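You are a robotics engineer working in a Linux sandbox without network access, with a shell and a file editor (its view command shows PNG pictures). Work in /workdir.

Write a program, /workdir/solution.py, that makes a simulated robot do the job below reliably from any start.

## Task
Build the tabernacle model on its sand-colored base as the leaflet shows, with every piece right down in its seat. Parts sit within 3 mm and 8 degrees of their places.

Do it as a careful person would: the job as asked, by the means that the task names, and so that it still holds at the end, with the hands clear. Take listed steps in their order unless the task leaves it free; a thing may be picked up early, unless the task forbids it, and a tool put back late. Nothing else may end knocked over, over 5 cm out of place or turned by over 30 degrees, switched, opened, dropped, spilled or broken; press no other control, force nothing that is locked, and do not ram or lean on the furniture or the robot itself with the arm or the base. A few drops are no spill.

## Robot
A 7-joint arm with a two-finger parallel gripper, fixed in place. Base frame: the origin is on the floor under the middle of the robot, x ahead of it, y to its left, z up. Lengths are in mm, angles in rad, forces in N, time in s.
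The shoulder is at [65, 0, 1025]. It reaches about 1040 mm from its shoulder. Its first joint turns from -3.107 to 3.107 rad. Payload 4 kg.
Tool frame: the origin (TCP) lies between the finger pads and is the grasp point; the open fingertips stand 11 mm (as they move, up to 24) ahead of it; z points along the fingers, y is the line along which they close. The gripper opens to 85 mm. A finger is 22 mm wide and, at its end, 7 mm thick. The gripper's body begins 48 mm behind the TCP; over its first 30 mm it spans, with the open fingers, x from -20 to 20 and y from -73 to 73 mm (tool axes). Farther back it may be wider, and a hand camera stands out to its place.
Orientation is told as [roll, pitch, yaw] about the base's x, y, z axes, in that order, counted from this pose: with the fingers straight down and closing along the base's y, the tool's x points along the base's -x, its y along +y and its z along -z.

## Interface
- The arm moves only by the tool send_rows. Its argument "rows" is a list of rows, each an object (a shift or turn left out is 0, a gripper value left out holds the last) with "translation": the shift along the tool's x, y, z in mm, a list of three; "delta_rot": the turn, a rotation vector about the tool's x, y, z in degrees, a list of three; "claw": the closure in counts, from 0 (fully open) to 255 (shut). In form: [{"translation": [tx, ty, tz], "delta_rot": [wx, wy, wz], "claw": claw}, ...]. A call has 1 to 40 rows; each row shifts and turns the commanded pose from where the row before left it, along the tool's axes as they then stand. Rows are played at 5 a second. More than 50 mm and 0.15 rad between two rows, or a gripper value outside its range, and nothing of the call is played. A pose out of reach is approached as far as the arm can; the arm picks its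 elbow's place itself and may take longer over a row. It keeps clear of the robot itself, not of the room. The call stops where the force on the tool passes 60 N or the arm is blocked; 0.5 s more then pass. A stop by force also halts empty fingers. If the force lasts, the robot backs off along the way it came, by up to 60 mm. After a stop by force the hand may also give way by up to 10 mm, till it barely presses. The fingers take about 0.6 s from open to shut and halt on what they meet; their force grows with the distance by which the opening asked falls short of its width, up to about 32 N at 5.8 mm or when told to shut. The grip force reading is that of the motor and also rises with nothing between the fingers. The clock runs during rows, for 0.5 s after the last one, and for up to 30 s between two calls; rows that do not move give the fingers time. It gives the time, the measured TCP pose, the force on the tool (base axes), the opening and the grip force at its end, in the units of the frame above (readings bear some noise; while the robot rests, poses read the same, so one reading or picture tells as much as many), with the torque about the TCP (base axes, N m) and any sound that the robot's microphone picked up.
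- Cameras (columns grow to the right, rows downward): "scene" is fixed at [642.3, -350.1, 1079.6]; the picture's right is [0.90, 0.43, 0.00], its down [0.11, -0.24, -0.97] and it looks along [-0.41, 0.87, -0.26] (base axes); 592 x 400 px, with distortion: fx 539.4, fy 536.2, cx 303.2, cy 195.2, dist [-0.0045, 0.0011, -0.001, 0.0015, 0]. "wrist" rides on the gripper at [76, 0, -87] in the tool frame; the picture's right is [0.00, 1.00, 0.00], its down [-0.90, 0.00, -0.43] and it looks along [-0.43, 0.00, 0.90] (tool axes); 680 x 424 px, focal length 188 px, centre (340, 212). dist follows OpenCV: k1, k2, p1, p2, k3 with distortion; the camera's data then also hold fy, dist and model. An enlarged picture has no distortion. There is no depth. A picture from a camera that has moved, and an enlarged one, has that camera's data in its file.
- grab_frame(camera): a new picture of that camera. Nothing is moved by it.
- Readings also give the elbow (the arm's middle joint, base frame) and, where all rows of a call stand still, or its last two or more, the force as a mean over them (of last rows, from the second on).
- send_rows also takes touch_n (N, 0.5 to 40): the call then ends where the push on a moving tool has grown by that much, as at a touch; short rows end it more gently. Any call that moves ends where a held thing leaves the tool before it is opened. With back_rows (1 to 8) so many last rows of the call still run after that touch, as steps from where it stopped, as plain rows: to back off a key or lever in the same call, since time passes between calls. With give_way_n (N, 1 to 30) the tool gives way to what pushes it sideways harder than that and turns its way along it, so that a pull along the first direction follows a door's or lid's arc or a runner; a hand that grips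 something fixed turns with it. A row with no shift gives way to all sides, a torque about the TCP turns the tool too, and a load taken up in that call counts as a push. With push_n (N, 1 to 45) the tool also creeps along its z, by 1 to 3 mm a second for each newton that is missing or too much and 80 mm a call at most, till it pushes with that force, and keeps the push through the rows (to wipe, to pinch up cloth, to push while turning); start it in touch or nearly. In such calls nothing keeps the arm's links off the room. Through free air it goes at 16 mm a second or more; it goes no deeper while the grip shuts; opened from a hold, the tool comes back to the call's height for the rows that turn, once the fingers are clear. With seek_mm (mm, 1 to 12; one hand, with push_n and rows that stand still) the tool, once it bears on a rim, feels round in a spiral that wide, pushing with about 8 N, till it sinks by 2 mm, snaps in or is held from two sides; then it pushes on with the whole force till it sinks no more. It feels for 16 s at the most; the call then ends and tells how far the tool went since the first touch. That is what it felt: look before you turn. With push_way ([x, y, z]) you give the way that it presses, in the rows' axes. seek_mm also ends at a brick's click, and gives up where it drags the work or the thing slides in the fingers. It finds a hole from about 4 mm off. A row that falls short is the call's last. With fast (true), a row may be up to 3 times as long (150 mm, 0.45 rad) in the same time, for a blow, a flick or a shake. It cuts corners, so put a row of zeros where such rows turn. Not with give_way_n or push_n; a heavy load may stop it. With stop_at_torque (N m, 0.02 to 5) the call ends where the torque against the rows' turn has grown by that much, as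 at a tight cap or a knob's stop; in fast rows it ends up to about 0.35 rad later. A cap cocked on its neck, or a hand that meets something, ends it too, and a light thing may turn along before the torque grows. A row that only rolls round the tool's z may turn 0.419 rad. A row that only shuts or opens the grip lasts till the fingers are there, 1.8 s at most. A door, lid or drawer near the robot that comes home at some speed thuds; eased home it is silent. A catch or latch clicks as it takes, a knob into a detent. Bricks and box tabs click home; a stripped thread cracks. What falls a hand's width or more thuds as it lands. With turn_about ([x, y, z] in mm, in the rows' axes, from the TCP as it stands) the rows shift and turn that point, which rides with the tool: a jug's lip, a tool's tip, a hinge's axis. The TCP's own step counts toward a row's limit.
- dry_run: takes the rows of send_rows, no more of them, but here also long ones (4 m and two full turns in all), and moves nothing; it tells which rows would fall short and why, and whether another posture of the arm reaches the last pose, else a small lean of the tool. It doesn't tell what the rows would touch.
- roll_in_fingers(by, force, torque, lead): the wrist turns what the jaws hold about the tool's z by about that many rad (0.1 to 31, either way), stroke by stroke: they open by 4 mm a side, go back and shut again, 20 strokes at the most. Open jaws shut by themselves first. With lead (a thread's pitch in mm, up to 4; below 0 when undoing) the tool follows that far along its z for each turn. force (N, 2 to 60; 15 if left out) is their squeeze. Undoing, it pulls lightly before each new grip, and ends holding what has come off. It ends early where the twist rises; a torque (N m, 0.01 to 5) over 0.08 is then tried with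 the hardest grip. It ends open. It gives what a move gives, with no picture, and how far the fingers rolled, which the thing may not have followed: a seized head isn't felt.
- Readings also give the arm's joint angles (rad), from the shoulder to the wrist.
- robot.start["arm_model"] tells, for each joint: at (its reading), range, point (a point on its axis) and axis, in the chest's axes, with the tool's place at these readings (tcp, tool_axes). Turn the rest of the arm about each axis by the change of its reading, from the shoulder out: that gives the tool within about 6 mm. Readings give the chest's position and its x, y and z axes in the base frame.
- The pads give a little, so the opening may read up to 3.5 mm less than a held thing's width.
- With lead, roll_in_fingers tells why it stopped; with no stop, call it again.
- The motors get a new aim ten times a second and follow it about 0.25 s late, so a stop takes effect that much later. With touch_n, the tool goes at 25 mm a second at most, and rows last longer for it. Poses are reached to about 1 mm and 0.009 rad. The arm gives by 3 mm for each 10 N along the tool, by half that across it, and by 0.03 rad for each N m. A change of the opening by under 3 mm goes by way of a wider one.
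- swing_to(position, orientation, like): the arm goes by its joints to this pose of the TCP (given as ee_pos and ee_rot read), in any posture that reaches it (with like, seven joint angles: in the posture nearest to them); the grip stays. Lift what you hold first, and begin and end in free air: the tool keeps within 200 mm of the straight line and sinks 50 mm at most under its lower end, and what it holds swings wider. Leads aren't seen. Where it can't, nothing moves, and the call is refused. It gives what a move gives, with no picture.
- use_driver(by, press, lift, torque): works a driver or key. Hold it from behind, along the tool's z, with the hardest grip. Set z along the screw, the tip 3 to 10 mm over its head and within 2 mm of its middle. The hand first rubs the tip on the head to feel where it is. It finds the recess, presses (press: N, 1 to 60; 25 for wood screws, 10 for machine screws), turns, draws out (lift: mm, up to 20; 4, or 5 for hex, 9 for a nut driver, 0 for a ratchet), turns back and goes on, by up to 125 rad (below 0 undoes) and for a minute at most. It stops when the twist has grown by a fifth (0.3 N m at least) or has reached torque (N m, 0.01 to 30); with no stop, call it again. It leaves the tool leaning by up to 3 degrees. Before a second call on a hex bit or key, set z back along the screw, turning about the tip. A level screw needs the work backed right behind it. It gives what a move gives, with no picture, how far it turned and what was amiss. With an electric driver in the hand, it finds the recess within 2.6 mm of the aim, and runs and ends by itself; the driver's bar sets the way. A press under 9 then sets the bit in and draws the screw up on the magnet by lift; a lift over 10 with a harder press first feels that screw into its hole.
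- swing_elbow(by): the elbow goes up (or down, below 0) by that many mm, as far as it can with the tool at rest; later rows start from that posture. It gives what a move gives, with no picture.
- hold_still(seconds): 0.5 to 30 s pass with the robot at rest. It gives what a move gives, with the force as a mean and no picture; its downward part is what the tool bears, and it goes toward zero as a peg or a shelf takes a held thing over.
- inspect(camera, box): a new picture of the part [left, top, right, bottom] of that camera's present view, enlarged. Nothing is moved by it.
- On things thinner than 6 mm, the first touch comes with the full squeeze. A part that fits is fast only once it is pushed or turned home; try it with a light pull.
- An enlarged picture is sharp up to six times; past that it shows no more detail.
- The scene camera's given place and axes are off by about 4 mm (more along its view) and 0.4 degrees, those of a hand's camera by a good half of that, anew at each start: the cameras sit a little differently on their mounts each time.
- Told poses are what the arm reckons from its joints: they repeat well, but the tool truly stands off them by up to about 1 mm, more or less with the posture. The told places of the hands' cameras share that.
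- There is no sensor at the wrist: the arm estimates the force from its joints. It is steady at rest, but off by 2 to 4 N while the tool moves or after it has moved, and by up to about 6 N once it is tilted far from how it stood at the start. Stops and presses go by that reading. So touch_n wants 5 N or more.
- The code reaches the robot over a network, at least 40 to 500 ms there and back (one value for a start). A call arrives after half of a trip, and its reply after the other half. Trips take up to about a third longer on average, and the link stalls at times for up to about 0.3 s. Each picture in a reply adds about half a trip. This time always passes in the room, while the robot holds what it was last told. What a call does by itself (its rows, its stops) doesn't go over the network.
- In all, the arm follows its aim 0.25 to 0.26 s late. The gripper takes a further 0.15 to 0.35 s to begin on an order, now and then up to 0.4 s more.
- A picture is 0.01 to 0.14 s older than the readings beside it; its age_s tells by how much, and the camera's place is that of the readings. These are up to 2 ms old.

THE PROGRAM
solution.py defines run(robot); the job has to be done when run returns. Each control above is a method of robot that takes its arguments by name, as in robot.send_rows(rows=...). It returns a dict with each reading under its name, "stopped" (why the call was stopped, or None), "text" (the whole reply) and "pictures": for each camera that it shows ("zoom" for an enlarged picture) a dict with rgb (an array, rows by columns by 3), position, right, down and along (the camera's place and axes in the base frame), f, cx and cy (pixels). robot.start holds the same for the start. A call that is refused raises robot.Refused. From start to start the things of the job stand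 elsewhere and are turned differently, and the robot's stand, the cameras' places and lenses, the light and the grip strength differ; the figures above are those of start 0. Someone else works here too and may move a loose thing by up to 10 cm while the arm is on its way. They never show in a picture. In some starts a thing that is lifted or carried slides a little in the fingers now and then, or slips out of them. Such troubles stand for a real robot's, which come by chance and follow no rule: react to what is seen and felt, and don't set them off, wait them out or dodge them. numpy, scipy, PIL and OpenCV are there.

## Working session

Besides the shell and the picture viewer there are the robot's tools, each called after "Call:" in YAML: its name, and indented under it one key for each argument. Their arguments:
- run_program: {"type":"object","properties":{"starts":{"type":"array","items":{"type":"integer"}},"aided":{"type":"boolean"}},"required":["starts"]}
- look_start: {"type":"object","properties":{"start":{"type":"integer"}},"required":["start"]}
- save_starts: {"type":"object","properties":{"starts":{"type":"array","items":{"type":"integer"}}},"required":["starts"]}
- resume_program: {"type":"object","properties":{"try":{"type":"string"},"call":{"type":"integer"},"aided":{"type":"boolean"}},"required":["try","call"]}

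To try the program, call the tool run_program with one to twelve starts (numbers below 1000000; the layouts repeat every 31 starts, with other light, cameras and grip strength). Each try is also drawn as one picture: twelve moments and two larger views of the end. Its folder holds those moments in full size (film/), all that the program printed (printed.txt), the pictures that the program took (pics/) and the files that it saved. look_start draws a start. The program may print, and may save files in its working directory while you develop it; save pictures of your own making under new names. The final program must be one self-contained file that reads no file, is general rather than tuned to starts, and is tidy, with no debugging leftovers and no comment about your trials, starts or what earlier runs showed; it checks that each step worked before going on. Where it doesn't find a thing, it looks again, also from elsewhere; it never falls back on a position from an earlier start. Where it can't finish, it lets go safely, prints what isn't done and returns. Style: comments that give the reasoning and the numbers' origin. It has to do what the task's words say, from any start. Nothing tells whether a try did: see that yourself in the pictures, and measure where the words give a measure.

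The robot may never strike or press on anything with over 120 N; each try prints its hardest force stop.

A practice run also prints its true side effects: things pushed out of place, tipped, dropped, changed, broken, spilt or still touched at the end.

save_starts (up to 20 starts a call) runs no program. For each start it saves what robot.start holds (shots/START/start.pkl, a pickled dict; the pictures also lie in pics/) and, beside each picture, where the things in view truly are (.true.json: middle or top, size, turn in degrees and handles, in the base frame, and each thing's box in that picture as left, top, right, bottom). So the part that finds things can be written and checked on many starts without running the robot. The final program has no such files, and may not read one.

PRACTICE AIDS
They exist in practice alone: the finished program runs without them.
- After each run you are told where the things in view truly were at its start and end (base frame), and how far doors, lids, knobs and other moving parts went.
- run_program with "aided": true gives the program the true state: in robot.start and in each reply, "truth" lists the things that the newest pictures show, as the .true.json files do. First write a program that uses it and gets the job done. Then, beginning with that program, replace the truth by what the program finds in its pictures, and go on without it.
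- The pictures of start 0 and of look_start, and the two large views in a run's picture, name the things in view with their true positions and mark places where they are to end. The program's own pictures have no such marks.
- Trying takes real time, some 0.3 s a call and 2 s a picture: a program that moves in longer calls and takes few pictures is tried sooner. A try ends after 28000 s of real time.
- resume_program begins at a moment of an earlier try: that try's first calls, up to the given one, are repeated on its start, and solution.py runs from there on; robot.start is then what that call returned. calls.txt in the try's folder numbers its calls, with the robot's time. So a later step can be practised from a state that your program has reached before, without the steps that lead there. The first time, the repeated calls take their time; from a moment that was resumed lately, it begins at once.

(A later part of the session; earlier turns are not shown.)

```bash
cd /workdir && ls && wc -l src/*.py dev/*.py && cat src/a_geometry.py src/b_kit.py
```

```text
__pycache__
dev
pics
runs
shots
solution.py
src
start0
   200 src/a_geometry.py
   160 src/b_kit.py
   487 src/c_vision.py
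   166 src/d_arm.py
   129 src/e_plan.py
   480 src/f_job.py
    67 dev/basefit.py
    14 dev/endstate.py
    23 dev/geo.py
    21 dev/ins.py
    57 dev/lib0.py
    66 dev/load.py
    13 dev/mont.py
    19 dev/ov.py
    36 dev/replay.py
     8 dev/sub.py
    11 dev/t_base.py
    17 dev/t_cal.py
    15 dev/t_hand.py
    22 dev/t_held.py
    23 dev/t_plan.py
    20 dev/t_rec.py
    19 dev/t_wall.py
    84 dev/tail.py
  2157 total
"""Builds the tabernacle model: finds the base and the pieces with the hand camera and seats them in the leaflet's order.

Lengths are in mm. A pose is a 4 x 4 matrix. Every piece is described by convex solids; the same description serves
to recognise it, to measure its pose (on the table, in the fingers, in its seat) and to keep the hand clear of it.
"""
import functools
import itertools
from dataclasses import dataclass, field, replace

import cv2
import numpy as np
from scipy.optimize import least_squares
from scipy.spatial import ConvexHull
from scipy.spatial.transform import Rotation

X, Y, Z = np.eye(3)
rad = np.radians
norm = np.linalg.norm


# ---------------------------------------------------------------------------------------------------------- poses

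def pose(place=(0, 0, 0), turn=(0, 0, 0)):
    """The pose at this place, turned by a rotation vector or a rotation matrix."""
    T = np.eye(4)
    turn = np.asarray(turn, float)
    T[:3, :3] = turn if turn.ndim == 2 else cv2.Rodrigues(turn)[0]
    T[:3, 3] = place
    return T


DOWN = pose(turn=np.diag([-1.0, 1, -1]))     # the tool at an orientation of [0, 0, 0]


def inverse(T):
    return pose(-T[:3, :3].T @ T[:3, 3], T[:3, :3].T)


def apply(T, points):
    return np.asarray(points, float) @ T[:3, :3].T + T[:3, 3]


def shifted(T, by):
    return pose(by) @ T


def turned_about(point, turn):
    return pose(point, turn) @ pose(-np.asarray(point, float))


def turn_between(A, B):
    """The rotation vector from pose A to pose B, in A's axes."""
    return Rotation.from_matrix(A[:3, :3].T @ B[:3, :3]).as_rotvec()


def heading(T):
    return np.arctan2(T[1, 0], T[0, 0])


def wrapped(angle):
    return (angle + np.pi) % (2 * np.pi) - np.pi


def unit(v):
    return v / np.maximum(norm(v, axis=-1, keepdims=True), 1e-9)


# --------------------------------------------------------------------------------------------------------- shapes

ROOM_ENOUGH = 12.0      # gaps wider than this are all the same


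class Solid:
    """The convex hull of some points, with its faces and with sample points along its edges."""

    def __init__(self, points, plain=True, spacing=1.5):
        self.plain = plain      # of the piece's main colour
        hull = ConvexHull(points)
        self.corners = hull.points[hull.vertices]
        self.planes = np.unique(hull.equations.round(5) + 0.0, axis=0)
        edges = []
        for i, (face, neighbours) in enumerate(zip(hull.simplices, hull.neighbors)):
            for k, j in enumerate(neighbours):
                n1, n2 = hull.equations[i, :3], hull.equations[j, :3]
                if j > i and n1 @ n2 < 0.9999:
                    a, b = hull.points[np.delete(face, k)]
                    count = max(1, round(norm(b - a) / spacing))
                    edges += [(a + (b - a) * (s + 0.5) / count, unit(b - a), n1, n2) for s in range(count)]
        self.edges = np.array(edges)

    def depth(self, points):
        """How far points lie outside the solid; below zero inside."""
        return (points @ self.planes[:, :3].T + self.planes[:, 3]).max(axis=1)

    def hides(self, points, eye):
        """Which lines of sight from the points to the eye pass through the solid."""
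        out = points @ self.planes[:, :3].T + self.planes[:, 3] + 0.02
        rate = (self.planes[:, :3] @ eye + self.planes[:, 3] + 0.02) - out
        with np.errstate(divide='ignore', invalid='ignore'):
            cut = -out / rate
        enters = np.where(rate < 0, cut, 0).max(axis=1)
        leaves = np.where(rate >= 0, cut, 1).min(axis=1)
        return np.maximum(enters, 0) < np.minimum(leaves, 1)


def span(s):
    return (-s / 2, s / 2) if np.isscalar(s) else s


def box(x, y, z, plain=True, spacing=1.5):
    """Each extent is a (from, to) pair, or a size centred on zero."""
    return Solid(list(itertools.product(span(x), span(y), span(z))), plain, spacing)


def lathe(profile, at=(0, 0), plain=True):
    """A solid of revolution about the vertical through `at`, from (diameter, height) pairs."""
    sides = 24 if max(profile)[0] > 8 else 12
    angles = np.arange(sides) * 2 * np.pi / sides
    grow = 1 / np.cos(np.pi / sides) ** 0.7      # so that the polygon's mean radius is the circle's
    return Solid([(at[0] + grow * d / 2 * np.cos(a), at[1] + grow * d / 2 * np.sin(a), z)
                  for d, z in profile for a in angles], plain)


def outline(shape, at, z, spacing=2.0):
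    """Edge samples of a flat rectangle (two sizes) or circle (a diameter), running anticlockwise."""
    if np.isscalar(shape):
        angles = np.linspace(0, 2 * np.pi, max(10, round(np.pi * shape / spacing)), endpoint=False)
        points = [(shape / 2 * np.array([np.cos(a), np.sin(a), 0]), (-np.sin(a), np.cos(a), 0)) for a in angles]
    else:
        corners = np.array([(1, 1, 0), (-1, 1, 0), (-1, -1, 0), (1, -1, 0)]) * (*shape, 0) / 2
        points = []
        for a, b in zip(corners, np.roll(corners, -1, axis=0)):
            count = max(2, round(norm(b - a) / spacing))
            points += [(a + (b - a) * (s + 1) / (count + 1), unit(b - a)) for s in range(count)]
    return np.array([(p + (*at, z), t, Z, Z) for p, t in points])


class Shape:
    """Solids, with marks on them (painted fields, mouths of holes) and creases, which show by their shade alone.

    pitch is given where the looks repeat along the length.
    """

    def __init__(self, colour, solids, marks=(), only_marks=False, creases=(), pitch=0.0):
        self.colour, self.solids, self.pitch = colour, solids, pitch
        edges = [*creases, *marks]
        for solid in [] if only_marks else solids:
            free = np.ones(len(solid.edges), bool)
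            for other in solids:
                if other is not solid:
                    free &= other.depth(solid.edges[:, 0]) > 0.05
            edges.append(solid.edges[free])
        self.points, self.tangents, self.n1, self.n2 = np.concatenate(edges).transpose(1, 0, 2)
        self.dark = np.arange(len(self.points)) < sum(map(len, creases))
        bend = (self.n1 * self.n2).sum(axis=1)
        # The facets of round things show only on their outline.
        self.sharp = (bend > 0.9999) | ((bend < 0.6) & (not only_marks))
        self.corners = np.concatenate([s.corners for s in solids])
        self.low, self.high = self.corners.min(axis=0), self.corners.max(axis=0)
        self.middle = (self.low + self.high) / 2
        self.radius = norm(self.corners - self.middle, axis=1).max()

    def above(self, z):
        """What shows of the shape when it stands in a hole this deep."""
        solids = [Solid(np.maximum(s.corners, (-np.inf, -np.inf, z)), s.plain) if s.corners[:, 2].min() < z else s
                  for s in self.solids if s.corners[:, 2].max() > z + 0.1]
        part = Shape(self.colour, solids, pitch=self.pitch)
        for name in ('points', 'tangents', 'n1', 'n2', 'sharp', 'dark'):
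            setattr(part, name, getattr(self, name)[self.points[:, 2] > z - 0.01])
        return part

    def hides(self, points, eye):
        hidden = np.zeros(len(points), bool)
        ray = unit(points - eye)
        near = norm(np.cross(self.middle - eye, ray), axis=1) < self.radius
        if near.any():
            hidden[near] = np.any([s.hides(points[near], eye) for s in self.solids], axis=0)
        return hidden

    def distance(self, points):
        """From the shape to the nearest of these points, up to ROOM_ENOUGH."""
        near = points[np.all((points > self.low - ROOM_ENOUGH) & (points < self.high + ROOM_ENOUGH), axis=1)]
        return min(ROOM_ENOUGH, *[s.depth(near).min() for s in self.solids]) if len(near) else ROOM_ENOUGH

    def edges_seen_from(self, eye):
        sight = unit(eye - self.points)
        f1, f2 = (self.n1 * sight).sum(axis=1), (self.n2 * sight).sum(axis=1)
        index = np.flatnonzero(((f1 > 0) != (f2 > 0)) | ((f1 > 0) & self.sharp))
        return index[~self.hides(self.points[index], eye)]


def gap(movers, things):
    """The least room between two sets of (shape, pose) pairs; below zero if they overlap."""
    least = ROOM_ENOUGH
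    for (a, A), (b, B) in itertools.product(movers, things):
        if norm(apply(A, a.middle) - apply(B, b.middle)) < a.radius + b.radius + least:
            b_in_a = inverse(A) @ B
            least = min(least, a.distance(apply(b_in_a, b.points)), b.distance(apply(inverse(b_in_a), a.points)))
    return least


# -------------------------------------------------------------------------------------------------------- the kit
# Sizes are those of the kit's parts. A piece's origin is the middle of its underside, its x runs along its length.

@dataclass(eq=False)
class Kind:
    name: str
    shape: Shape
    turns: int              # in how many turns about the vertical it looks the same; 0 if it is round
    plunge: float           # how far it goes down into its seat
    grips: list             # (width, turn of the closing line from the piece's y in degrees, height of the fingertips)
    rest: float = 0.0       # height of its underside over the table where it is laid out
    slides: tuple = (0,)    # how far from its middle, along its length, it may be gripped

    def __post_init__(self):
        self.seated = self.shape.above(self.plunge)
        self.laid_out = self.shape.above(min(self.plunge, 10)) if self.rest else self.shape


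def both(*sizes):
    """Every choice of signs for these sizes."""
    return itertools.product(*[(s, -s) for s in sizes])


def lampstand_solids():
    solids = [box(22, 14, (0, 13)), box(3.4, 4.5, (13, 50))]
    for radius in (5.8, 11.6, 17.4):
        path = [(radius, 50)] + [(radius * np.cos(a), 45.5 - radius * np.sin(a))
                                 for a in np.linspace(0, np.pi, 5 if radius < 8 else 9)] + [(-radius, 50)]
        rings = []
        for x, z in path:
            out = unit(np.array([x, 0, min(z - 45.5, 0)]))
            rings.append([(x, 0, z) + 2.1 * (np.cos(a) * out + np.sin(a) * Y) for a in np.arange(8) * np.pi / 4])
        solids += [Solid(a + b, spacing=3) for a, b in zip(rings, rings[1:])]
    return solids + [lathe([(4.8, 50), (5, 54)], (5.8 * i, 0)) for i in range(-3, 4)]


def wall_shape(length, planks):
    """Seen from the hand a wall is little more than its top, so its ends and the grooves there get many samples."""
    lines = [np.array([((x, y, 75), Y, Z, Z) for y in np.linspace(-1.8, 1.8, 8)])
             for x in np.linspace(-length / 2, length / 2, planks + 1)]
    return Shape('gold', [box(length, 6.7, (10, 75), spacing=4), box(length - 28, 6.7, (0.5, 10), spacing=4)],
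                 [lines[0], lines[-1]] * 2, creases=lines[1:-1], pitch=length / planks)


def curtain_shape(colour):
    return Shape(colour, [box(74, 13, (52, 60)), box(42, 5, (0, 52))], [outline(7, (x, 0), 60, 1) for x in (-29, 29)])


CHEST = Kind('ark chest', Shape(
    'gold', [box(34, 22, (0.5, 31))] + [box(54, (y - 1.4, y + 1.4), (14.1, 16.9)) for y in (-12.5, 12.5)],
    [outline((28.7, 16.7), (0, 0), 31)]), 2, 10, [(22, 0, 19.5), (34, 90, 19.5)])
COVER = Kind('ark cover', Shape(
    'gold', [box(26, 14, (0.5, 7)), box(34, 22, (7, 15.5))] +
    [Solid([(s * x, y, z) for x, z in ((7.5, 15.5), (15.6, 15.5), (15, 24), (1.5, 30), (1.5, 27)) for y in (-4, 4)])
     for s in (-1, 1)]), 2, 7, [(8, 0, 17.5), (22, 0, 9), (34, 90, 9)])
LAMPSTAND = Kind('lampstand', Shape('gold', lampstand_solids()), 2, 10, [(4.8, 0, 32)])
TABLE = Kind('bread table', Shape(
    'gold', [box(30, 16, (0.5, 10)), box((9, 15), 14, (10, 22)), box((-15, -9), 14, (10, 22)), box(30, 16, (22, 31))] +
    [lathe([(10.4, 31), (11, 34.5), (9.5, 36)], (x, 0), plain=False) for x in (-7, 7)]),
    2, 10, [(16, 0, 15), (30, 90, 15)])
INCENSE = Kind('incense altar', Shape(
    'gold', [box(16, 16, (0.5, 36)), box(10, 10, (36, 36.2), plain=False)] +
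    [lathe([(3.6, 36), (1.4, 40)], at) for at in both(6, 6)]), 4, 10, [(16, 0, 16)])
BRONZE = Kind('bronze altar', Shape(
    'copper', [box(38, 38, (0.5, 32)), box(32, 32, (32, 32.2), plain=False)] +
    [lathe([(4, 32), (1.6, 36)], at) for at in both(17, 17)]), 4, 10, [(38, 0, 14)])
FOOT = Kind('laver foot', Shape(
    'copper', [lathe([(20, 0), (22, 1), (22, 14), (17, 16)]), lathe([(17, 16), (16.4, 28)])],
    [outline(11.5, (0, 0), 28, 1.5)]), 0, 10, [(16.5, 0, 17.5)])
BASIN = Kind('laver basin', Shape(
    'copper', [lathe([(9, 0.5), (9, 8)]), lathe([(18, 8), (30, 13), (30, 22)]),
               lathe([(26, 22), (26, 22.1)], plain=False)]), 0, 8, [(30, 0, 10.5)], rest=4)
PILLAR = Kind('pillar', Shape(
    'gold', [lathe([(10, 0), (12, 1), (12, 68)]), lathe([(5, 68), (5, 77), (2, 80)])]), 0, 10, [(12, 0, 44)], rest=6)
VEIL = Kind('veil', curtain_shape('purple'), 2, 12, [(13, 0, 42)], rest=6)
SCREEN = Kind('door screen', curtain_shape('blue'), 2, 12, [(13, 0, 42)], rest=6)
SHORT_WALL = Kind('short wall', wall_shape(78, 6), 2, 10, [(6.7, 0, 60)], rest=6, slides=(0, 10, -10))
LONG_WALL = Kind('long wall', wall_shape(100, 8), 2, 10, [(6.7, 0, 60)], rest=6,
                 slides=(0, 7, -7, 15, -15, 25, -25, 35, -35))
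FURNITURE = [CHEST, COVER, LAMPSTAND, TABLE, INCENSE, BRONZE, FOOT, BASIN]


@dataclass(eq=False)
class Seat:
    kind: Kind
    place: tuple            # of the seated piece's origin, in the base's frame
    turn: float = 0         # degrees
    rim: object = None      # outer size of the pale rim round a seat in the base
    on: tuple = ()          # the seats of the pieces that carry this one

    @property
    def pose(self):
        return pose(self.place, Z * rad(self.turn))


def leaflet_order():
    """The seats in the order of the leaflet's steps.

    The base's frame has its origin in the middle of the top, x towards the bronze altar. Its seats are 10 deep.
    """
    chest = Seat(CHEST, (-116, 0, -10), 90, (29.8, 41.6))
    pillars = [Seat(PILLAR, (x, y, -10), 0, 19.7) for x in (-82, 41) for y in (29, -29)]
    foot = Seat(FOOT, (81, 0, -10), 0, 29.7)
    return [chest, Seat(COVER, (-116, 0, 14), 90, on=(chest,)),
            Seat(LAMPSTAND, (-5, -21, -10), 0, (29.8, 21.8)), Seat(TABLE, (-5, 21, -10), 0, (37.8, 23.8)),
            Seat(INCENSE, (-53, 0, -10), 0, (23.8, 23.8)),
            *pillars,
            Seat(VEIL, (-82, 0, 6), 90, on=tuple(pillars[:2])), Seat(SCREEN, (41, 0, 6), 90, on=tuple(pillars[2:])),
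            Seat(BRONZE, (134, 0, -10), 0, (45.8, 45.8)), foot, Seat(BASIN, (81, 0, 10), on=(foot,)),
            Seat(SHORT_WALL, (-148.5, 0, -10), 90, (14.6, 57.6)),
            *[Seat(LONG_WALL, (x, y, -10), 0, (79.8, 14.6)) for y in (46, -46) for x in (-103, -1)]]


BASE_HEIGHT = 18


def base_shape():
    """The marks run so that the sand colour is always on their left: round the top, and backwards round each rim.

    Where a side of the base is in view, the top's edge is no change of colour but a crease.
    """
    top = outline((330, 125), (0, 0), 0, 4)
    top[:, 3] = np.cross(top[:, 1], Z)
    rims = [outline(s.rim, s.place[:2], 0, 2.5) * [[1], [-1], [1], [1]] for s in leaflet_order() if s.rim]
    return Shape('sand', [box(330, 125, (-BASE_HEIGHT, 0))], [top] + rims, True, creases=[top[:, [0, 1, 3, 3]]])


BASE = base_shape()


# ------------------------------------------------------------------------------------------------------- the hand
# In the tool's frame. The outline follows the gripper's stated sizes and its linkage as the cameras show it.

CAMERA_ON_TOOL = pose((75.8, 0, -86.4), np.column_stack([Y, unit(np.array([-.9028, 0, -.43])),
                                                         unit(np.array([-.43, 0, .9028]))]))
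WRIST = Shape(None, [lathe([(76, -140), (76, -98), (60, -78)]), box((-55, -30), 44, (-135, -84), spacing=4),
                     box((60, 97), 30, (-135, -83), spacing=4), box((-45, 80), 92, (-160, -135), spacing=4)])


def fingertips(width):
    """How far the fingertips stand ahead of the TCP: they swing on 57 mm links, from 11 when open to 24 when shut."""
    return np.sqrt(57.15 ** 2 - (width / 2 - 4.9) ** 2) - 32


@functools.lru_cache(None)
def fingers(width):
    inner, tip = width / 2, fingertips(width)
    knuckle = 64 + width / 8
    solids = [box(40, 76, (-98, -53), spacing=4)]
    for s in (-1, 1):
        pad = [(x, tip - back) for x, back in ((6, 0), (9.5, 1.5), (11, 5), (11, 37.5)) for x in (x, -x)]
        back = ((6.5, 6.5), (11, 6.5), (13, 11), (13, 26), (17, 38), (6.5, 38))
        link = ((inner + 1, tip - 44, 19), (inner + 3, tip - 37.5, 14), (inner + 18, tip - 34, 14),
                (inner + 31, tip - 43, 14), (knuckle, -66, 14), (knuckle, -95, 14), (8, -95, 19.5), (8, -58, 19.5))
        solids += [Solid([(x, s * y, z) for x, z in pad for y in (inner, inner + 6.6)], spacing=2),
                   Solid([(x, s * (inner + y), tip - b) for y, b in back for x in (-7.5, 7.5)], spacing=2),
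                   Solid([(x, s * y, z) for y, z, half in link for x in (-half, half)], spacing=3)]
    return Shape(None, solids)
```

```bash
cd /workdir && cat src/c_vision.py
```

```text
# --------------------------------------------------------------------------------------------------------- seeing

# Colours are told by a = ln(red / green) and b = ln(green / blue), which shade leaves alone. Each rule gives how far
# a pixel lies inside that colour's region, once the colour cast is taken out so that the table top reads TABLE_HUE.
TABLE_HUE = np.array([-0.125, 0.04])
COLOURS = {
    'table': lambda a, b: 0.085 - np.hypot(a - TABLE_HUE[0], 0.8 * (b - TABLE_HUE[1])),
    'sand': lambda a, b: 0.11 - np.hypot(a - 0.16, 0.9 * (b - 0.28)),
    'gold': lambda a, b: np.minimum(b - a - 0.26, b - 0.42) / 2,
    'copper': lambda a, b: np.minimum(np.minimum(a - 0.26, 0.8 * a + b - 0.64), 1.5 * a + 0.22 - b) / 1.5,
    'purple': lambda a, b: np.minimum(a - 0.05, -b - 0.28) / 1.5,
    'blue': lambda a, b: np.minimum(-a - 0.08, -b - 0.36) / 1.5,
    'water': lambda a, b: np.minimum(-a - 0.27, 0.15 - abs(b + 0.25)),
}


@dataclass
class Lens:
    """What is learnt about a camera: how it really sits on its mount, and how it shows the table top."""
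    mount: np.ndarray = field(default_factory=pose)
    cast: np.ndarray = field(default_factory=lambda: np.zeros(2))
    brightness: float = 120.0


def camera_of(picture):
    axes = np.column_stack([picture[k] for k in ('right', 'down', 'along')])
    return pose(picture['position'], Rotation.from_matrix(axes).as_matrix())


@dataclass
class View:
    """A picture, the pose of its camera (x right, y down, z ahead), and the hand as it stood."""
    rgb: np.ndarray
    f: float
    centre: np.ndarray
    told: np.ndarray
    lens: Lens
    tool: np.ndarray
    width: float            # the gripper's opening
    masks: dict = field(default_factory=dict)

    @classmethod
    def of(cls, picture, lens, tool, width):
        rgb = cv2.GaussianBlur(np.asarray(picture['rgb'], np.float32), (0, 0), 0.7)
        centre = np.array([picture['cx'], picture['cy']]) - 0.5
        return cls(rgb, picture['f'], centre, camera_of(picture), lens, tool, width)

    @property
    def camera(self):
        return self.told @ self.lens.mount

    @property
    def hand(self):
        return [(fingers(round(self.width)), self.tool)]

    def pixels(self, points):
        local = apply(inverse(self.camera), points)
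        return self.centre + self.f * local[..., :2] / np.maximum(local[..., 2:], 1)

    def scale(self, point):
        """Pixels to the mm at this point."""
        return self.f / max(apply(inverse(self.camera), point)[2], 1)

    def at_height(self, pixels, z):
        rays = (np.asarray(pixels) - self.centre) / self.f @ self.camera[:3, :2].T + self.camera[:3, 2]
        return self.camera[:3, 3] + rays * (z - self.camera[2, 3]) / np.minimum(rays[..., 2:], -1e-3)

    def shows(self, pixels, margin=0):
        return np.all((pixels >= margin) & (pixels <= np.array(self.rgb.shape[1::-1]) - 1 - margin), axis=-1)

    def patch(self, point, radius, scale):
        """The part of the picture round a point, at no more than `scale` pixels to the mm."""
        k = min(1.0, scale / self.scale(point))
        rgb = cv2.resize(self.rgb, None, fx=k, fy=k, interpolation=cv2.INTER_AREA)
        corners = (self.pixels(point + np.array(list(both(radius, radius, radius))) * 0.8) + 0.5) * k - 0.5
        size = np.array(rgb.shape[1::-1])
        low = np.clip(corners.min(axis=0), 0, size - 4).astype(int)
        high = np.clip(corners.max(axis=0), low + 4, size).astype(int)
        return replace(self, rgb=rgb[low[1]:high[1], low[0]:high[0]], f=self.f * k,
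                       centre=(self.centre + 0.5) * k - 0.5 - low, masks={})

    def hues(self):
        log = np.log(cv2.GaussianBlur(self.rgb, (0, 0), 0.6) + 5)
        return log[..., 0] - log[..., 1], log[..., 1] - log[..., 2]

    def colour(self, name):
        """For each pixel, from 0 to 1, whether it has this colour."""
        inside = COLOURS[name](*[hue - np.float32(cast) for hue, cast in zip(self.hues, self.lens.cast)])
        return np.clip(0.5 + inside / 0.06, 0, 1) * (self.rgb.max(axis=2) > 22)

    def likely(self, name):
        """As colour, but anything in deep shade, where hues fail, may have it too unless it is the table."""
        shade = np.clip((0.7 - self.rgb.max(axis=2) / self.lens.brightness) / 0.15, 0, 1) * (1 - self.colour('table'))
        return np.maximum(self.colour(name), 0.6 * shade)

    def near(self, name):
        if name not in self.masks:
            self.masks[name] = grown(self.likely(name), 3)
        return self.masks[name]

    def tones(self):
        """Brightness and two hues, weighted so that a step of like size is equally telling in each."""
        r, g, b = cv2.split(np.log(self.rgb + 25))
        return cv2.merge([(r + g + b) / 3, 1.5 * (r - g), g - b])

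    def draw(self, things, plain=False):
        """The mask of these (shape, pose) pairs; with plain, of the parts that show their main colour."""
        mask = np.zeros(self.rgb.shape[:2], np.uint8)
        to_camera = inverse(self.camera)
        for shape, T in things:
            C = to_camera @ T
            upside_seen = inverse(C)[2, 3] > shape.high[2]
            for solid in sorted(shape.solids, key=lambda s: s.plain != upside_seen):
                local = apply(C, solid.corners)
                if local[:, 2].max() > 5:
                    uv = self.centre + self.f * local[:, :2] / np.maximum(local[:, 2:], 5)
                    hull = cv2.convexHull(np.clip(uv * 8, -1e5, 1e5).astype(np.int32))
                    cv2.fillConvexPoly(mask, hull, int(solid.plain or not plain), cv2.LINE_8, 3)
        return mask

    def edges(self, shape, T, others=()):
        """Points and directions of the shape's edges that this picture should show, and which are creases."""
        eye = self.camera[:3, 3]
        index = shape.edges_seen_from(apply(inverse(T), eye))
        points = apply(T, shape.points[index])
        keep = self.shows(self.pixels(points), 3)
        if shape is BASE:       # it lies under all else, and its rims fade close to other things and in their shade
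            lit = grown(self.rgb.max(axis=2), 3) > 0.55 * self.lens.brightness
            clear = lit * (1 - grown(self.draw([*self.hand, *others]), round(0.8 * self.scale(T[:3, 3]))))
            keep &= sample(clear, self.pixels(points)[None])[0] > 0
        else:
            for other, place in [*self.hand, *others]:
                back = inverse(place)
                keep[keep] = ~other.hides(apply(back, points[keep]), apply(back, eye))
        return shape.points[index[keep]], shape.tangents[index[keep]], shape.dark[index[keep]]


def sample(image, pixels):
    pixels = np.asarray(pixels, np.float32)
    return cv2.remap(image, pixels[..., 0], pixels[..., 1], cv2.INTER_LINEAR, borderMode=cv2.BORDER_REPLICATE)


def grown(mask, pixels):
    return cv2.dilate(mask, cv2.getStructuringElement(cv2.MORPH_ELLIPSE, (2 * pixels + 1,) * 2))


def across(view, points, tangents):
    """The pixels of edge points; the direction in the picture that is to the edge's left, seen from above; and how
    much each point counts, which is little on an edge that runs along the line of sight."""
    uv = view.pixels(points)
    along = unit(view.pixels(points + 0.2 * tangents) - uv)
    return uv, along[..., ::-1] * (1, -1), norm(np.cross(unit(points - view.camera[:3, 3]), tangents), axis=-1)


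def edge_strength(view, colour, pixels, normals, dark):
    """From 0 to 1, how clearly the picture has an edge of a thing of this colour across these normals.

    Where `dark`, the edge is a crease: the base's shaded side, or a groove in a wall.
    """
    step = sample(view.tones, pixels + normals) - sample(view.tones, pixels - normals)
    if colour == 'sand':        # always warmer on the left; at the rims brightness says nothing, as they may glare
        size = np.maximum(np.where(dark, step[..., 0], step[..., 1] + step[..., 2]), 0)
        return size / (size + 0.12)
    size = norm(step, axis=-1)
    if dark.any():
        left, middle, right = (sample(view.tones, pixels + side * normals)[..., 0] for side in (-2.5, 0, 2.5))
        size = np.where(dark, 2 * np.maximum((left + right) / 2 - 0.3 * abs(left - right) - middle, 0), size)
    return size / (size + 0.15) * (0.15 + 0.85 * sample(view.near(colour), pixels))


@dataclass
class Fit:
    pose: np.ndarray
    support: float = 0.0    # the share of the expected edge points that the picture bears out
    count: int = 0          # how many were expected


class Trace:
    """The places in one picture where a shape's edges are found, within `reach` mm of where a pose puts them."""

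    def __init__(self, view, shape, T, edges, reach):
        self.view, (self.points, tangents, dark) = view, edges
        scale = view.scale(apply(T, shape.middle))
        uv, self.normals, self.counts = across(view, apply(T, self.points), tangents @ T[:3, :3].T)
        sweep = max(reach * scale, 2)
        steps = np.arange(-np.ceil(sweep) - 1, np.ceil(sweep) + 1.1, 0.5)
        strength = edge_strength(view, shape.colour, uv[:, None] + steps[:, None] * self.normals[:, None],
                                 self.normals[:, None], dark[:, None])
        before, here, after = strength[:, :-2], strength[:, 1:-1], strength[:, 2:]
        peaks = here * ((here >= before) & (here > after))
        best = np.arange(len(uv)), (peaks * np.exp(-0.5 * (steps[1:-1] / sweep) ** 2)).argmax(axis=1)
        curve = np.minimum(before[best] - 2 * here[best] + after[best], -1e-6)
        offset = steps[1:-1][best[1]] + np.clip(0.25 * (before[best] - after[best]) / curve, -0.3, 0.3)
        self.found, self.trust = uv + offset[:, None] * self.normals, np.clip((peaks[best] - 0.2) / 0.3, 0, 1)
        self.outlier, self.noise = 0.35 * sweep / scale, max(0.4, 0.8 / scale)

    def misses(self, T, frame):
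        """How far each point is off in mm, how that changes with the six moves in `frame`, and its weight."""
        view, points = self.view, apply(T, self.points)
        local = apply(inverse(view.camera), points)
        miss = ((self.found - view.pixels(points)) * self.normals).sum(axis=1) * local[:, 2] / view.f
        pull = np.c_[self.normals, -(self.normals * local[:, :2]).sum(axis=1) / local[:, 2]]
        pull = pull @ view.camera[:3, :3].T @ frame[:3, :3]
        # Neighbouring points err together, so each counts as if good to 0.5 mm only.
        weight = self.counts * self.trust / (1 + (miss / self.outlier) ** 2) / 0.5 ** 2
        return miss, np.c_[pull, np.cross(apply(inverse(frame), points), pull)], weight

    def borne_out(self, T):
        return self.trust * np.exp(-0.5 * (self.misses(T, T)[0] / self.noise) ** 2)


def refine(views, shape, T, slack, others=(), frame=None, reaches=(2, 1.3, 0.9, 0.7), expected=None, drift=0.3):
    """Moves a shape until its edges lie on those of the pictures.

    slack is how far it may be off the expected pose (one sigma): three shifts in mm and three turns in degrees, along
    the axes of `frame` (by default those of the room, through the shape's origin). Edges are sought within each of
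    the reaches (mm) in turn. The arm's reckoning errs with its posture, so each picture after the first may be
    shifted as a whole, by about `drift` mm.
    """
    expected = T if expected is None else expected
    frame = pose(expected[:3, 3]) if frame is None else frame
    stiffness = np.diag(np.r_[slack[:3], rad(slack[3:]), 1e-3, 1e-3, [drift] * 2 * (len(views) - 1)] ** -2.0)
    drifts = np.zeros((len(views), 2))

    def seen_in(k):
        return shifted(T, views[k].camera[:3, :2] @ drifts[k])

    for turn, reach in enumerate(reaches):
        if turn % 2 == 0:
            edges = [view.edges(shape, T, others) for view in views]
        traces = {k: Trace(view, shape, seen_in(k), edges[k], reach)
                  for k, view in enumerate(views) if len(edges[k][0]) >= 12}
        if not traces:
            return Fit(T)
        for _ in range(4):
            moved = inverse(frame) @ T @ inverse(expected) @ frame
            matrix, pull = stiffness, -stiffness @ np.r_[moved[:3, 3], cv2.Rodrigues(moved[:3, :3])[0][:, 0], *drifts]
            for k, trace in traces.items():
                miss, rates, weight = trace.misses(seen_in(k), frame)
                rates = np.c_[rates, np.kron(np.eye(len(views))[k], trace.normals)]
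                matrix, pull = matrix + rates.T * weight @ rates, pull + rates.T * weight @ miss
            step = np.linalg.solve(matrix, pull)
            T, drifts = frame @ pose(step[:3], step[3:6]) @ inverse(frame) @ T, drifts + step[6:].reshape(-1, 2)
    borne_out = np.concatenate([trace.borne_out(seen_in(k)) for k, trace in traces.items()])
    return Fit(T, np.average(borne_out, weights=np.concatenate([t.counts for t in traces.values()])), len(borne_out))


def slide_search(view, shape, seeds, reach, others=(), detail=1.3):
    """Slides each seed pose level, by up to `reach`, to where its outline best covers the shape's colour.

    The score is an intersection over union within 4 mm of the outline; parts of another colour (bread, water, the
    altars' tops) count where the picture shows neither the main colour nor the table. Gives (score, pose), best first.
    """
    middle = apply(seeds[0], shape.middle)
    patch = view.patch(middle, 1.15 * shape.radius + 1.3 * reach + 8, detail)
    scale = patch.scale(middle)
    pad = round(reach * scale)
    seen = 1 - grown(patch.draw([*patch.hand, *others]), 1)
    main = patch.colour(shape.colour)
    masks = 1, main, patch.likely(shape.colour), (1 - main) * (1 - patch.colour('table'))
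    seen, main, likely, other = (np.pad(np.float32(seen * mask), pad) for mask in masks)
    results = []
    for T in seeds:
        whole, plain = patch.draw([(shape, T)]), patch.draw([(shape, T)], plain=True)
        if whole.sum() < 12:
            continue
        near = grown(whole, max(2, round(4 * scale)))
        u, v, w, h = cv2.boundingRect(near)
        right, trim, stray, area = (
            cv2.matchTemplate(a[v:v + h + 2 * pad, u:u + w + 2 * pad], np.float32(b[v:v + h, u:u + w]), cv2.TM_CCORR)
            for a, b in ((likely, plain), (other, whole - plain), (main, near - whole), (seen, whole)))
        _, score, _, at = cv2.minMaxLoc((right + trim) / np.maximum(area + stray, 0.5 * whole.sum()))
        middle = apply(T, shape.middle)
        by = patch.at_height(patch.pixels(middle) + np.array(at) - pad, middle[2]) - middle if pad else np.zeros(3)
        results.append((score, shifted(T, by)))
    return sorted(results, key=lambda r: -r[0])


def overlap(views, shape, T, others=()):
    scores = [score for view in views for score, _ in slide_search(view, shape, [T], 0, others, detail=3)]
    return max(0.0, np.mean(scores or 0))


def edge_search(view, shape, poses, others=()):
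    """Scores poses that lie near the first by the edges under them, coarsely. Gives the scores."""
    middle = apply(poses[0], shape.middle)
    patch = view.patch(middle, shape.radius + 40, 1.5)
    points, tangents, dark = patch.edges(shape, poses[0], others)
    if len(points) < 12:
        return np.zeros(len(poses))
    pick = np.linspace(0, len(points) - 1, min(len(points), 240)).astype(int)
    poses = np.array(poses)
    turned = poses[:, :3, :3].transpose(0, 2, 1)
    uv, normals, counts = across(patch, points[pick] @ turned + poses[:, None, :3, 3], tangents[pick] @ turned)
    return np.average(edge_strength(patch, shape.colour, uv, normals, dark[pick]) * patch.shows(uv), 1, counts)


def nudges(T, frame, *axes):
    """T moved by every combination of (axis, values): axes 0 to 2 shift in mm, 3 to 5 turn in degrees. T comes first."""
    poses = [T]
    for values in itertools.product(*[values for _, values in axes]):
        move = np.zeros(6)
        move[[axis for axis, _ in axes]] = values
        poses.append(frame @ pose(move[:3], rad(move[3:])) @ inverse(frame) @ T)
    return poses


def spot_base(view, table_z, others=()):
    """Seeks the base anywhere in a wide picture, in a map of the table's plane. Gives (score, pose) pairs."""
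    cell, half = 3.0, 380
    origin = np.r_[view.at_height(view.centre, table_z)[:2].clip(-600, 600) - half * cell, table_z + BASE_HEIGHT]
    ground = origin + cell * np.dstack([*np.meshgrid(*[np.arange(2 * half)] * 2), np.zeros((2 * half,) * 2)])
    uv = view.pixels(ground)
    seen = view.shows(uv) * sample(np.float32(1 - grown(view.draw([*view.hand, *others]), 3)), uv)
    sand, table = (np.float32(sample(np.float32(view.colour(c)), uv) * seen) for c in ('sand', 'table'))
    if sand.sum() < 300:
        return []
    results = []
    for yaw in rad(np.arange(0, 180, 4)):
        local = cell * np.dstack(np.meshgrid(*[np.arange(-66, 67)] * 2)) @ pose(turn=Z * yaw)[:2, :2]
        out = (abs(local) - (165, 62.5)).max(axis=2)
        inside, around = (np.float32(m / m.sum()) for m in (out < 0, (out > 3) & (out < 20)))
        score = cv2.matchTemplate(sand - table, inside, cv2.TM_CCORR) + \
            cv2.matchTemplate(table - sand, around, cv2.TM_CCORR)
        _, top, _, at = cv2.minMaxLoc(score)
        results.append((top, pose(origin + cell * np.array([at[0] + 66, at[1] + 66, 0]), Z * yaw)))
    return sorted(results, key=lambda r: -r[0])


def fit_base(view, T, reach, slack, riders=(), others=()):
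    """Fits the base's rims and outline, from a pose that may be `reach` mm off.

    riders are the pieces on it, as (shape, pose in its frame); they and the others hide parts of it.
    """
    def hiding(place):
        return [*others, *[(shape, place @ P) for shape, P in riders]]

    if reach:
        shifts = np.arange(-reach, reach + 1, 1.5)
        poses = nudges(T, T, (0, shifts), (1, shifts), (5, np.arange(-2, 3) * reach / 12))
        T = poses[edge_search(view, BASE, poses, hiding(T)).argmax()]
    return refine([view], BASE, T, slack, hiding(T), reaches=(3, 2.2, 1.5, 1, 0.7, 0.6))


def calibrate(sightings, lens):
    """Finds how the camera sits on its mount from views of the base, which has to come out at one level place in all.

    sightings are (view, pose of the base as fitted in it). Gives the base's pose and the worst disagreement in mm.
    """
    marks = np.array(list(both(120, 50, 0)))[::2]
    seen = [(view.told, apply(inverse(view.camera) @ T, marks)) for view, T in sightings]
    first = sightings[0][1]

    def unpack(x):
        return pose(x[:3], x[3:6]), pose(first[:3, 3] + x[6:9], Z * (heading(first) + x[9]))

    def misses(x):
        mount, base = unpack(x)
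        return np.array([apply(told @ mount, local) - apply(base, marks) for told, local in seen])

    # The arm's poses are good to about 0.5 mm; the mount is stated as good to about 2.5 mm and 0.25 degrees.
    x = least_squares(lambda x: np.r_[misses(x).ravel() / (0.5 * np.sqrt(len(marks))), x[:3] / 2.5, x[3:6] / rad(0.25)],
                      np.zeros(10), x_scale=[1, 1, 1, .005, .005, .005, 1, 1, 1, .005]).x
    lens.mount, base = unpack(x)
    return base, norm(misses(x).mean(axis=1), axis=1).max()


def learn_cast(view, lens):
    """Takes the colour cast from the table top, the only large blue-green thing."""
    a, b = view.hues
    table = (a < -0.03) & (a > -0.25) & (abs(b - TABLE_HUE[1]) < 0.12) & (view.rgb[..., 1] > 60)
    if table.sum() > 3000:
        lens.cast = np.array([np.median(a[table]), np.median(b[table])]) - TABLE_HUE
        lens.brightness = np.median(view.rgb[..., 1][table])


def find_spots(view, cue, height, others=()):
    """Places, taken to be at this height, of things on the table that the known things don't account for.

    The cue is a colour, or 'island' for anything of a piece's size that has bare table all round it.
    """
    scale = view.f / (view.camera[2, 3] - height)
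    table = np.float32(view.colour('table'))
    unknown = 1 - grown(view.draw([*view.hand, *others]), max(1, round(3 * scale)))
    if cue == 'island':
        _, _, stats, middles = cv2.connectedComponentsWithStats(np.uint8(table < 0.5))
        pixels = middles[(stats[:, 4] > 150 * scale ** 2) & (stats[:, 4] < 7000 * scale ** 2)]
    else:
        dense = cv2.GaussianBlur(np.float32(view.colour(cue) * unknown), (0, 0), 7 * scale)
        pixels = np.argwhere((dense == grown(dense, round(14 * scale))) & (dense > 0.07))[:, ::-1]
    beside_table = cv2.GaussianBlur(table, (0, 0), 35 * scale) > 0.08      # unlike the leaflet's pictures, or the floor
    return [view.at_height(uv, height) for uv in pixels if (unknown * beside_table)[round(uv[1]), round(uv[0])]]


def rating(views, shape, fit, others):
    """From 0 to 1, how well a fit's edges and outline together agree with the pictures."""
    weight = 0.5 if shape.pitch else 1      # a wall's end faces mirror the room and seldom look golden
    return fit.support ** (1.5 - weight) * overlap(views, shape, fit.pose, others) ** weight


STANDING_SLACK = (2, 2, 0.3, 0.3, 0.3, 6)


def match(view, shape, seeds, reach, others=(), slack=STANDING_SLACK):
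    """The best fit of a shape near the seed poses: its rating and its pose."""
    best = 0.0, seeds[0]
    starts = [T for score, T in slide_search(view, shape, seeds, reach, others)[:3] if score > 0.4]
    if shape.pitch and starts:      # an outline seen edge on tells little about the place along the length
        along = apply(inverse(starts[0]), seeds[0][:3, 3])[0]
        starts = [starts[0] @ pose(X * (along + x)) for x in np.arange(-reach, reach + 1, shape.pitch / 3)]
    for T in starts:
        fit = refine([view], shape, T, slack, others, reaches=(3, 2, 1.3, 0.9, 0.7, 0.7))
        doubt = 0.004 * norm((fit.pose - seeds[0])[:2, 3]) if shape.pitch else 0
        best = max(best, (rating([view], shape, fit, others) - doubt, fit.pose), key=lambda r: r[0])
    return best


def upright_poses(kind, place):
    return [pose(place, Z * rad(yaw)) for yaw in (np.arange(0, 360 / kind.turns, 10) if kind.turns else [0])]


def simplest_fit(views, shape, expected, frame, accounts, others):
    """The best of several accounts of where a piece is. One camera tells distance poorly, so each has to earn its freedom.

    An account is (handicap, slack as for refine, nudges to search, how many of the best of those to refine).
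    """
    best, top = None, -1
    for handicap, slack, axes, tries in accounts:
        if top > 0.92 - handicap:       # no picture rates higher
            break
        poses = nudges(expected, frame, *axes)
        ends = np.array([apply(T, shape.corners[[0, -1]]).ravel() for T in poses])
        starts = [0]
        for i in np.argsort(-sum(edge_search(view, shape, poses, others) for view in views))[:60]:
            if len(starts) < tries and norm(ends[starts] - ends[i], axis=1).min() > 3:
                starts.append(i)
        for i in starts:
            fit = refine(views, shape, poses[i], slack, others, frame, (2, 1.4, 1, 0.7, 0.6, 0.6), expected, drift=1)
            score = fit.support * np.sqrt(overlap(views, shape, fit.pose, others)) - handicap
            if score > top:
                best, top = fit, score
    return best


def fit_held(views, shape, grip, others=()):
    """Where a piece sits in the fingers, starting from `grip`, its pose in the tool's frame. Gives a Fit in that frame.

    It sits as it did; or its weight has slid it down; or it has also turned on the pads, and shifted along them.
    """
    tool = views[0].tool
    pads = pose(apply(tool, Z * (fingertips(views[0].width) - 8)), Z * np.arctan2(-tool[0, 1], tool[1, 1]))
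    slides = (2, np.arange(-21, 7, 1.5))
    knocks = [slides, (0, np.arange(-4.5, 5, 1.5)), (4, np.arange(-15, 16, 2.5))]
    accounts = [(0, (0.12, 0.3, 0.25, 0.2, 0.15, 0.3), [], 1),
                (0.02, (0.12, 0.3, 3, 0.2, 0.15, 0.3), [slides], 3),
                (0.05, (0.6, 0.4, 2.5, 0.3, 2, 0.3), knocks, 6)]
    fit = simplest_fit(views, shape, tool @ grip, pads, accounts, others)
    return replace(fit, pose=inverse(tool) @ fit.pose)


def fit_seated(view, shape, goal, others=()):
    """Where a piece is that should be at its goal: right down; or down but leaning; or caught higher up and askew."""
    leans = [(3, (-6, -3, 0, 3, 6)), (4, (-6, -3, 0, 3, 6))]
    askew = [(2, np.arange(2, 15, 2)), (3, np.arange(-15, 16, 5)), (4, np.arange(-15, 16, 5))]
    return simplest_fit([view], shape, goal, goal,
                        [(0, (0.3, 0.3, 0.15, 0.5, 0.5, 1), [], 1), (0.04, (0.2, 0.2, 0.15, 3, 3, 1), leans, 3),
                         (0.12, (0.6, 0.6, 4, 5, 5, 2), askew, 6)], others)


def map_clutter(view, known, centre, table_z):
    """Points on whatever else stands on the table. Its height isn't seen; the broader, the taller it is taken to be."""
    cell = 8.0
    ground = (*centre[:2], table_z) + cell * np.dstack([*np.meshgrid(*[np.arange(-70, 71)] * 2), np.zeros((141, 141))])
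    uv = view.pixels(ground)
    bare = (sample(np.float32(view.colour('table')), uv) > 0.3) & view.shows(uv)
    explained = sample(np.float32(grown(view.draw([*view.hand, *known]), 5)), uv) > 0
    top = np.zeros(bare.shape, np.uint8)
    solid = cv2.morphologyEx(np.uint8(bare), cv2.MORPH_OPEN, np.ones((4, 4), np.uint8))
    if solid.any():
        cv2.fillConvexPoly(top, cv2.convexHull(cv2.findNonZero(solid)), 1)
    taken = cv2.morphologyEx(top * (view.shows(uv) & ~bare & ~explained), cv2.MORPH_OPEN, np.ones((2, 2), np.uint8))
    height = 45 + 1.5 * cell * cv2.distanceTransform(taken, cv2.DIST_L2, 3)
    return np.concatenate([(ground + share * height[..., None] * Z)[taken > 0] for share in (0.4, 0.7, 1)])
```

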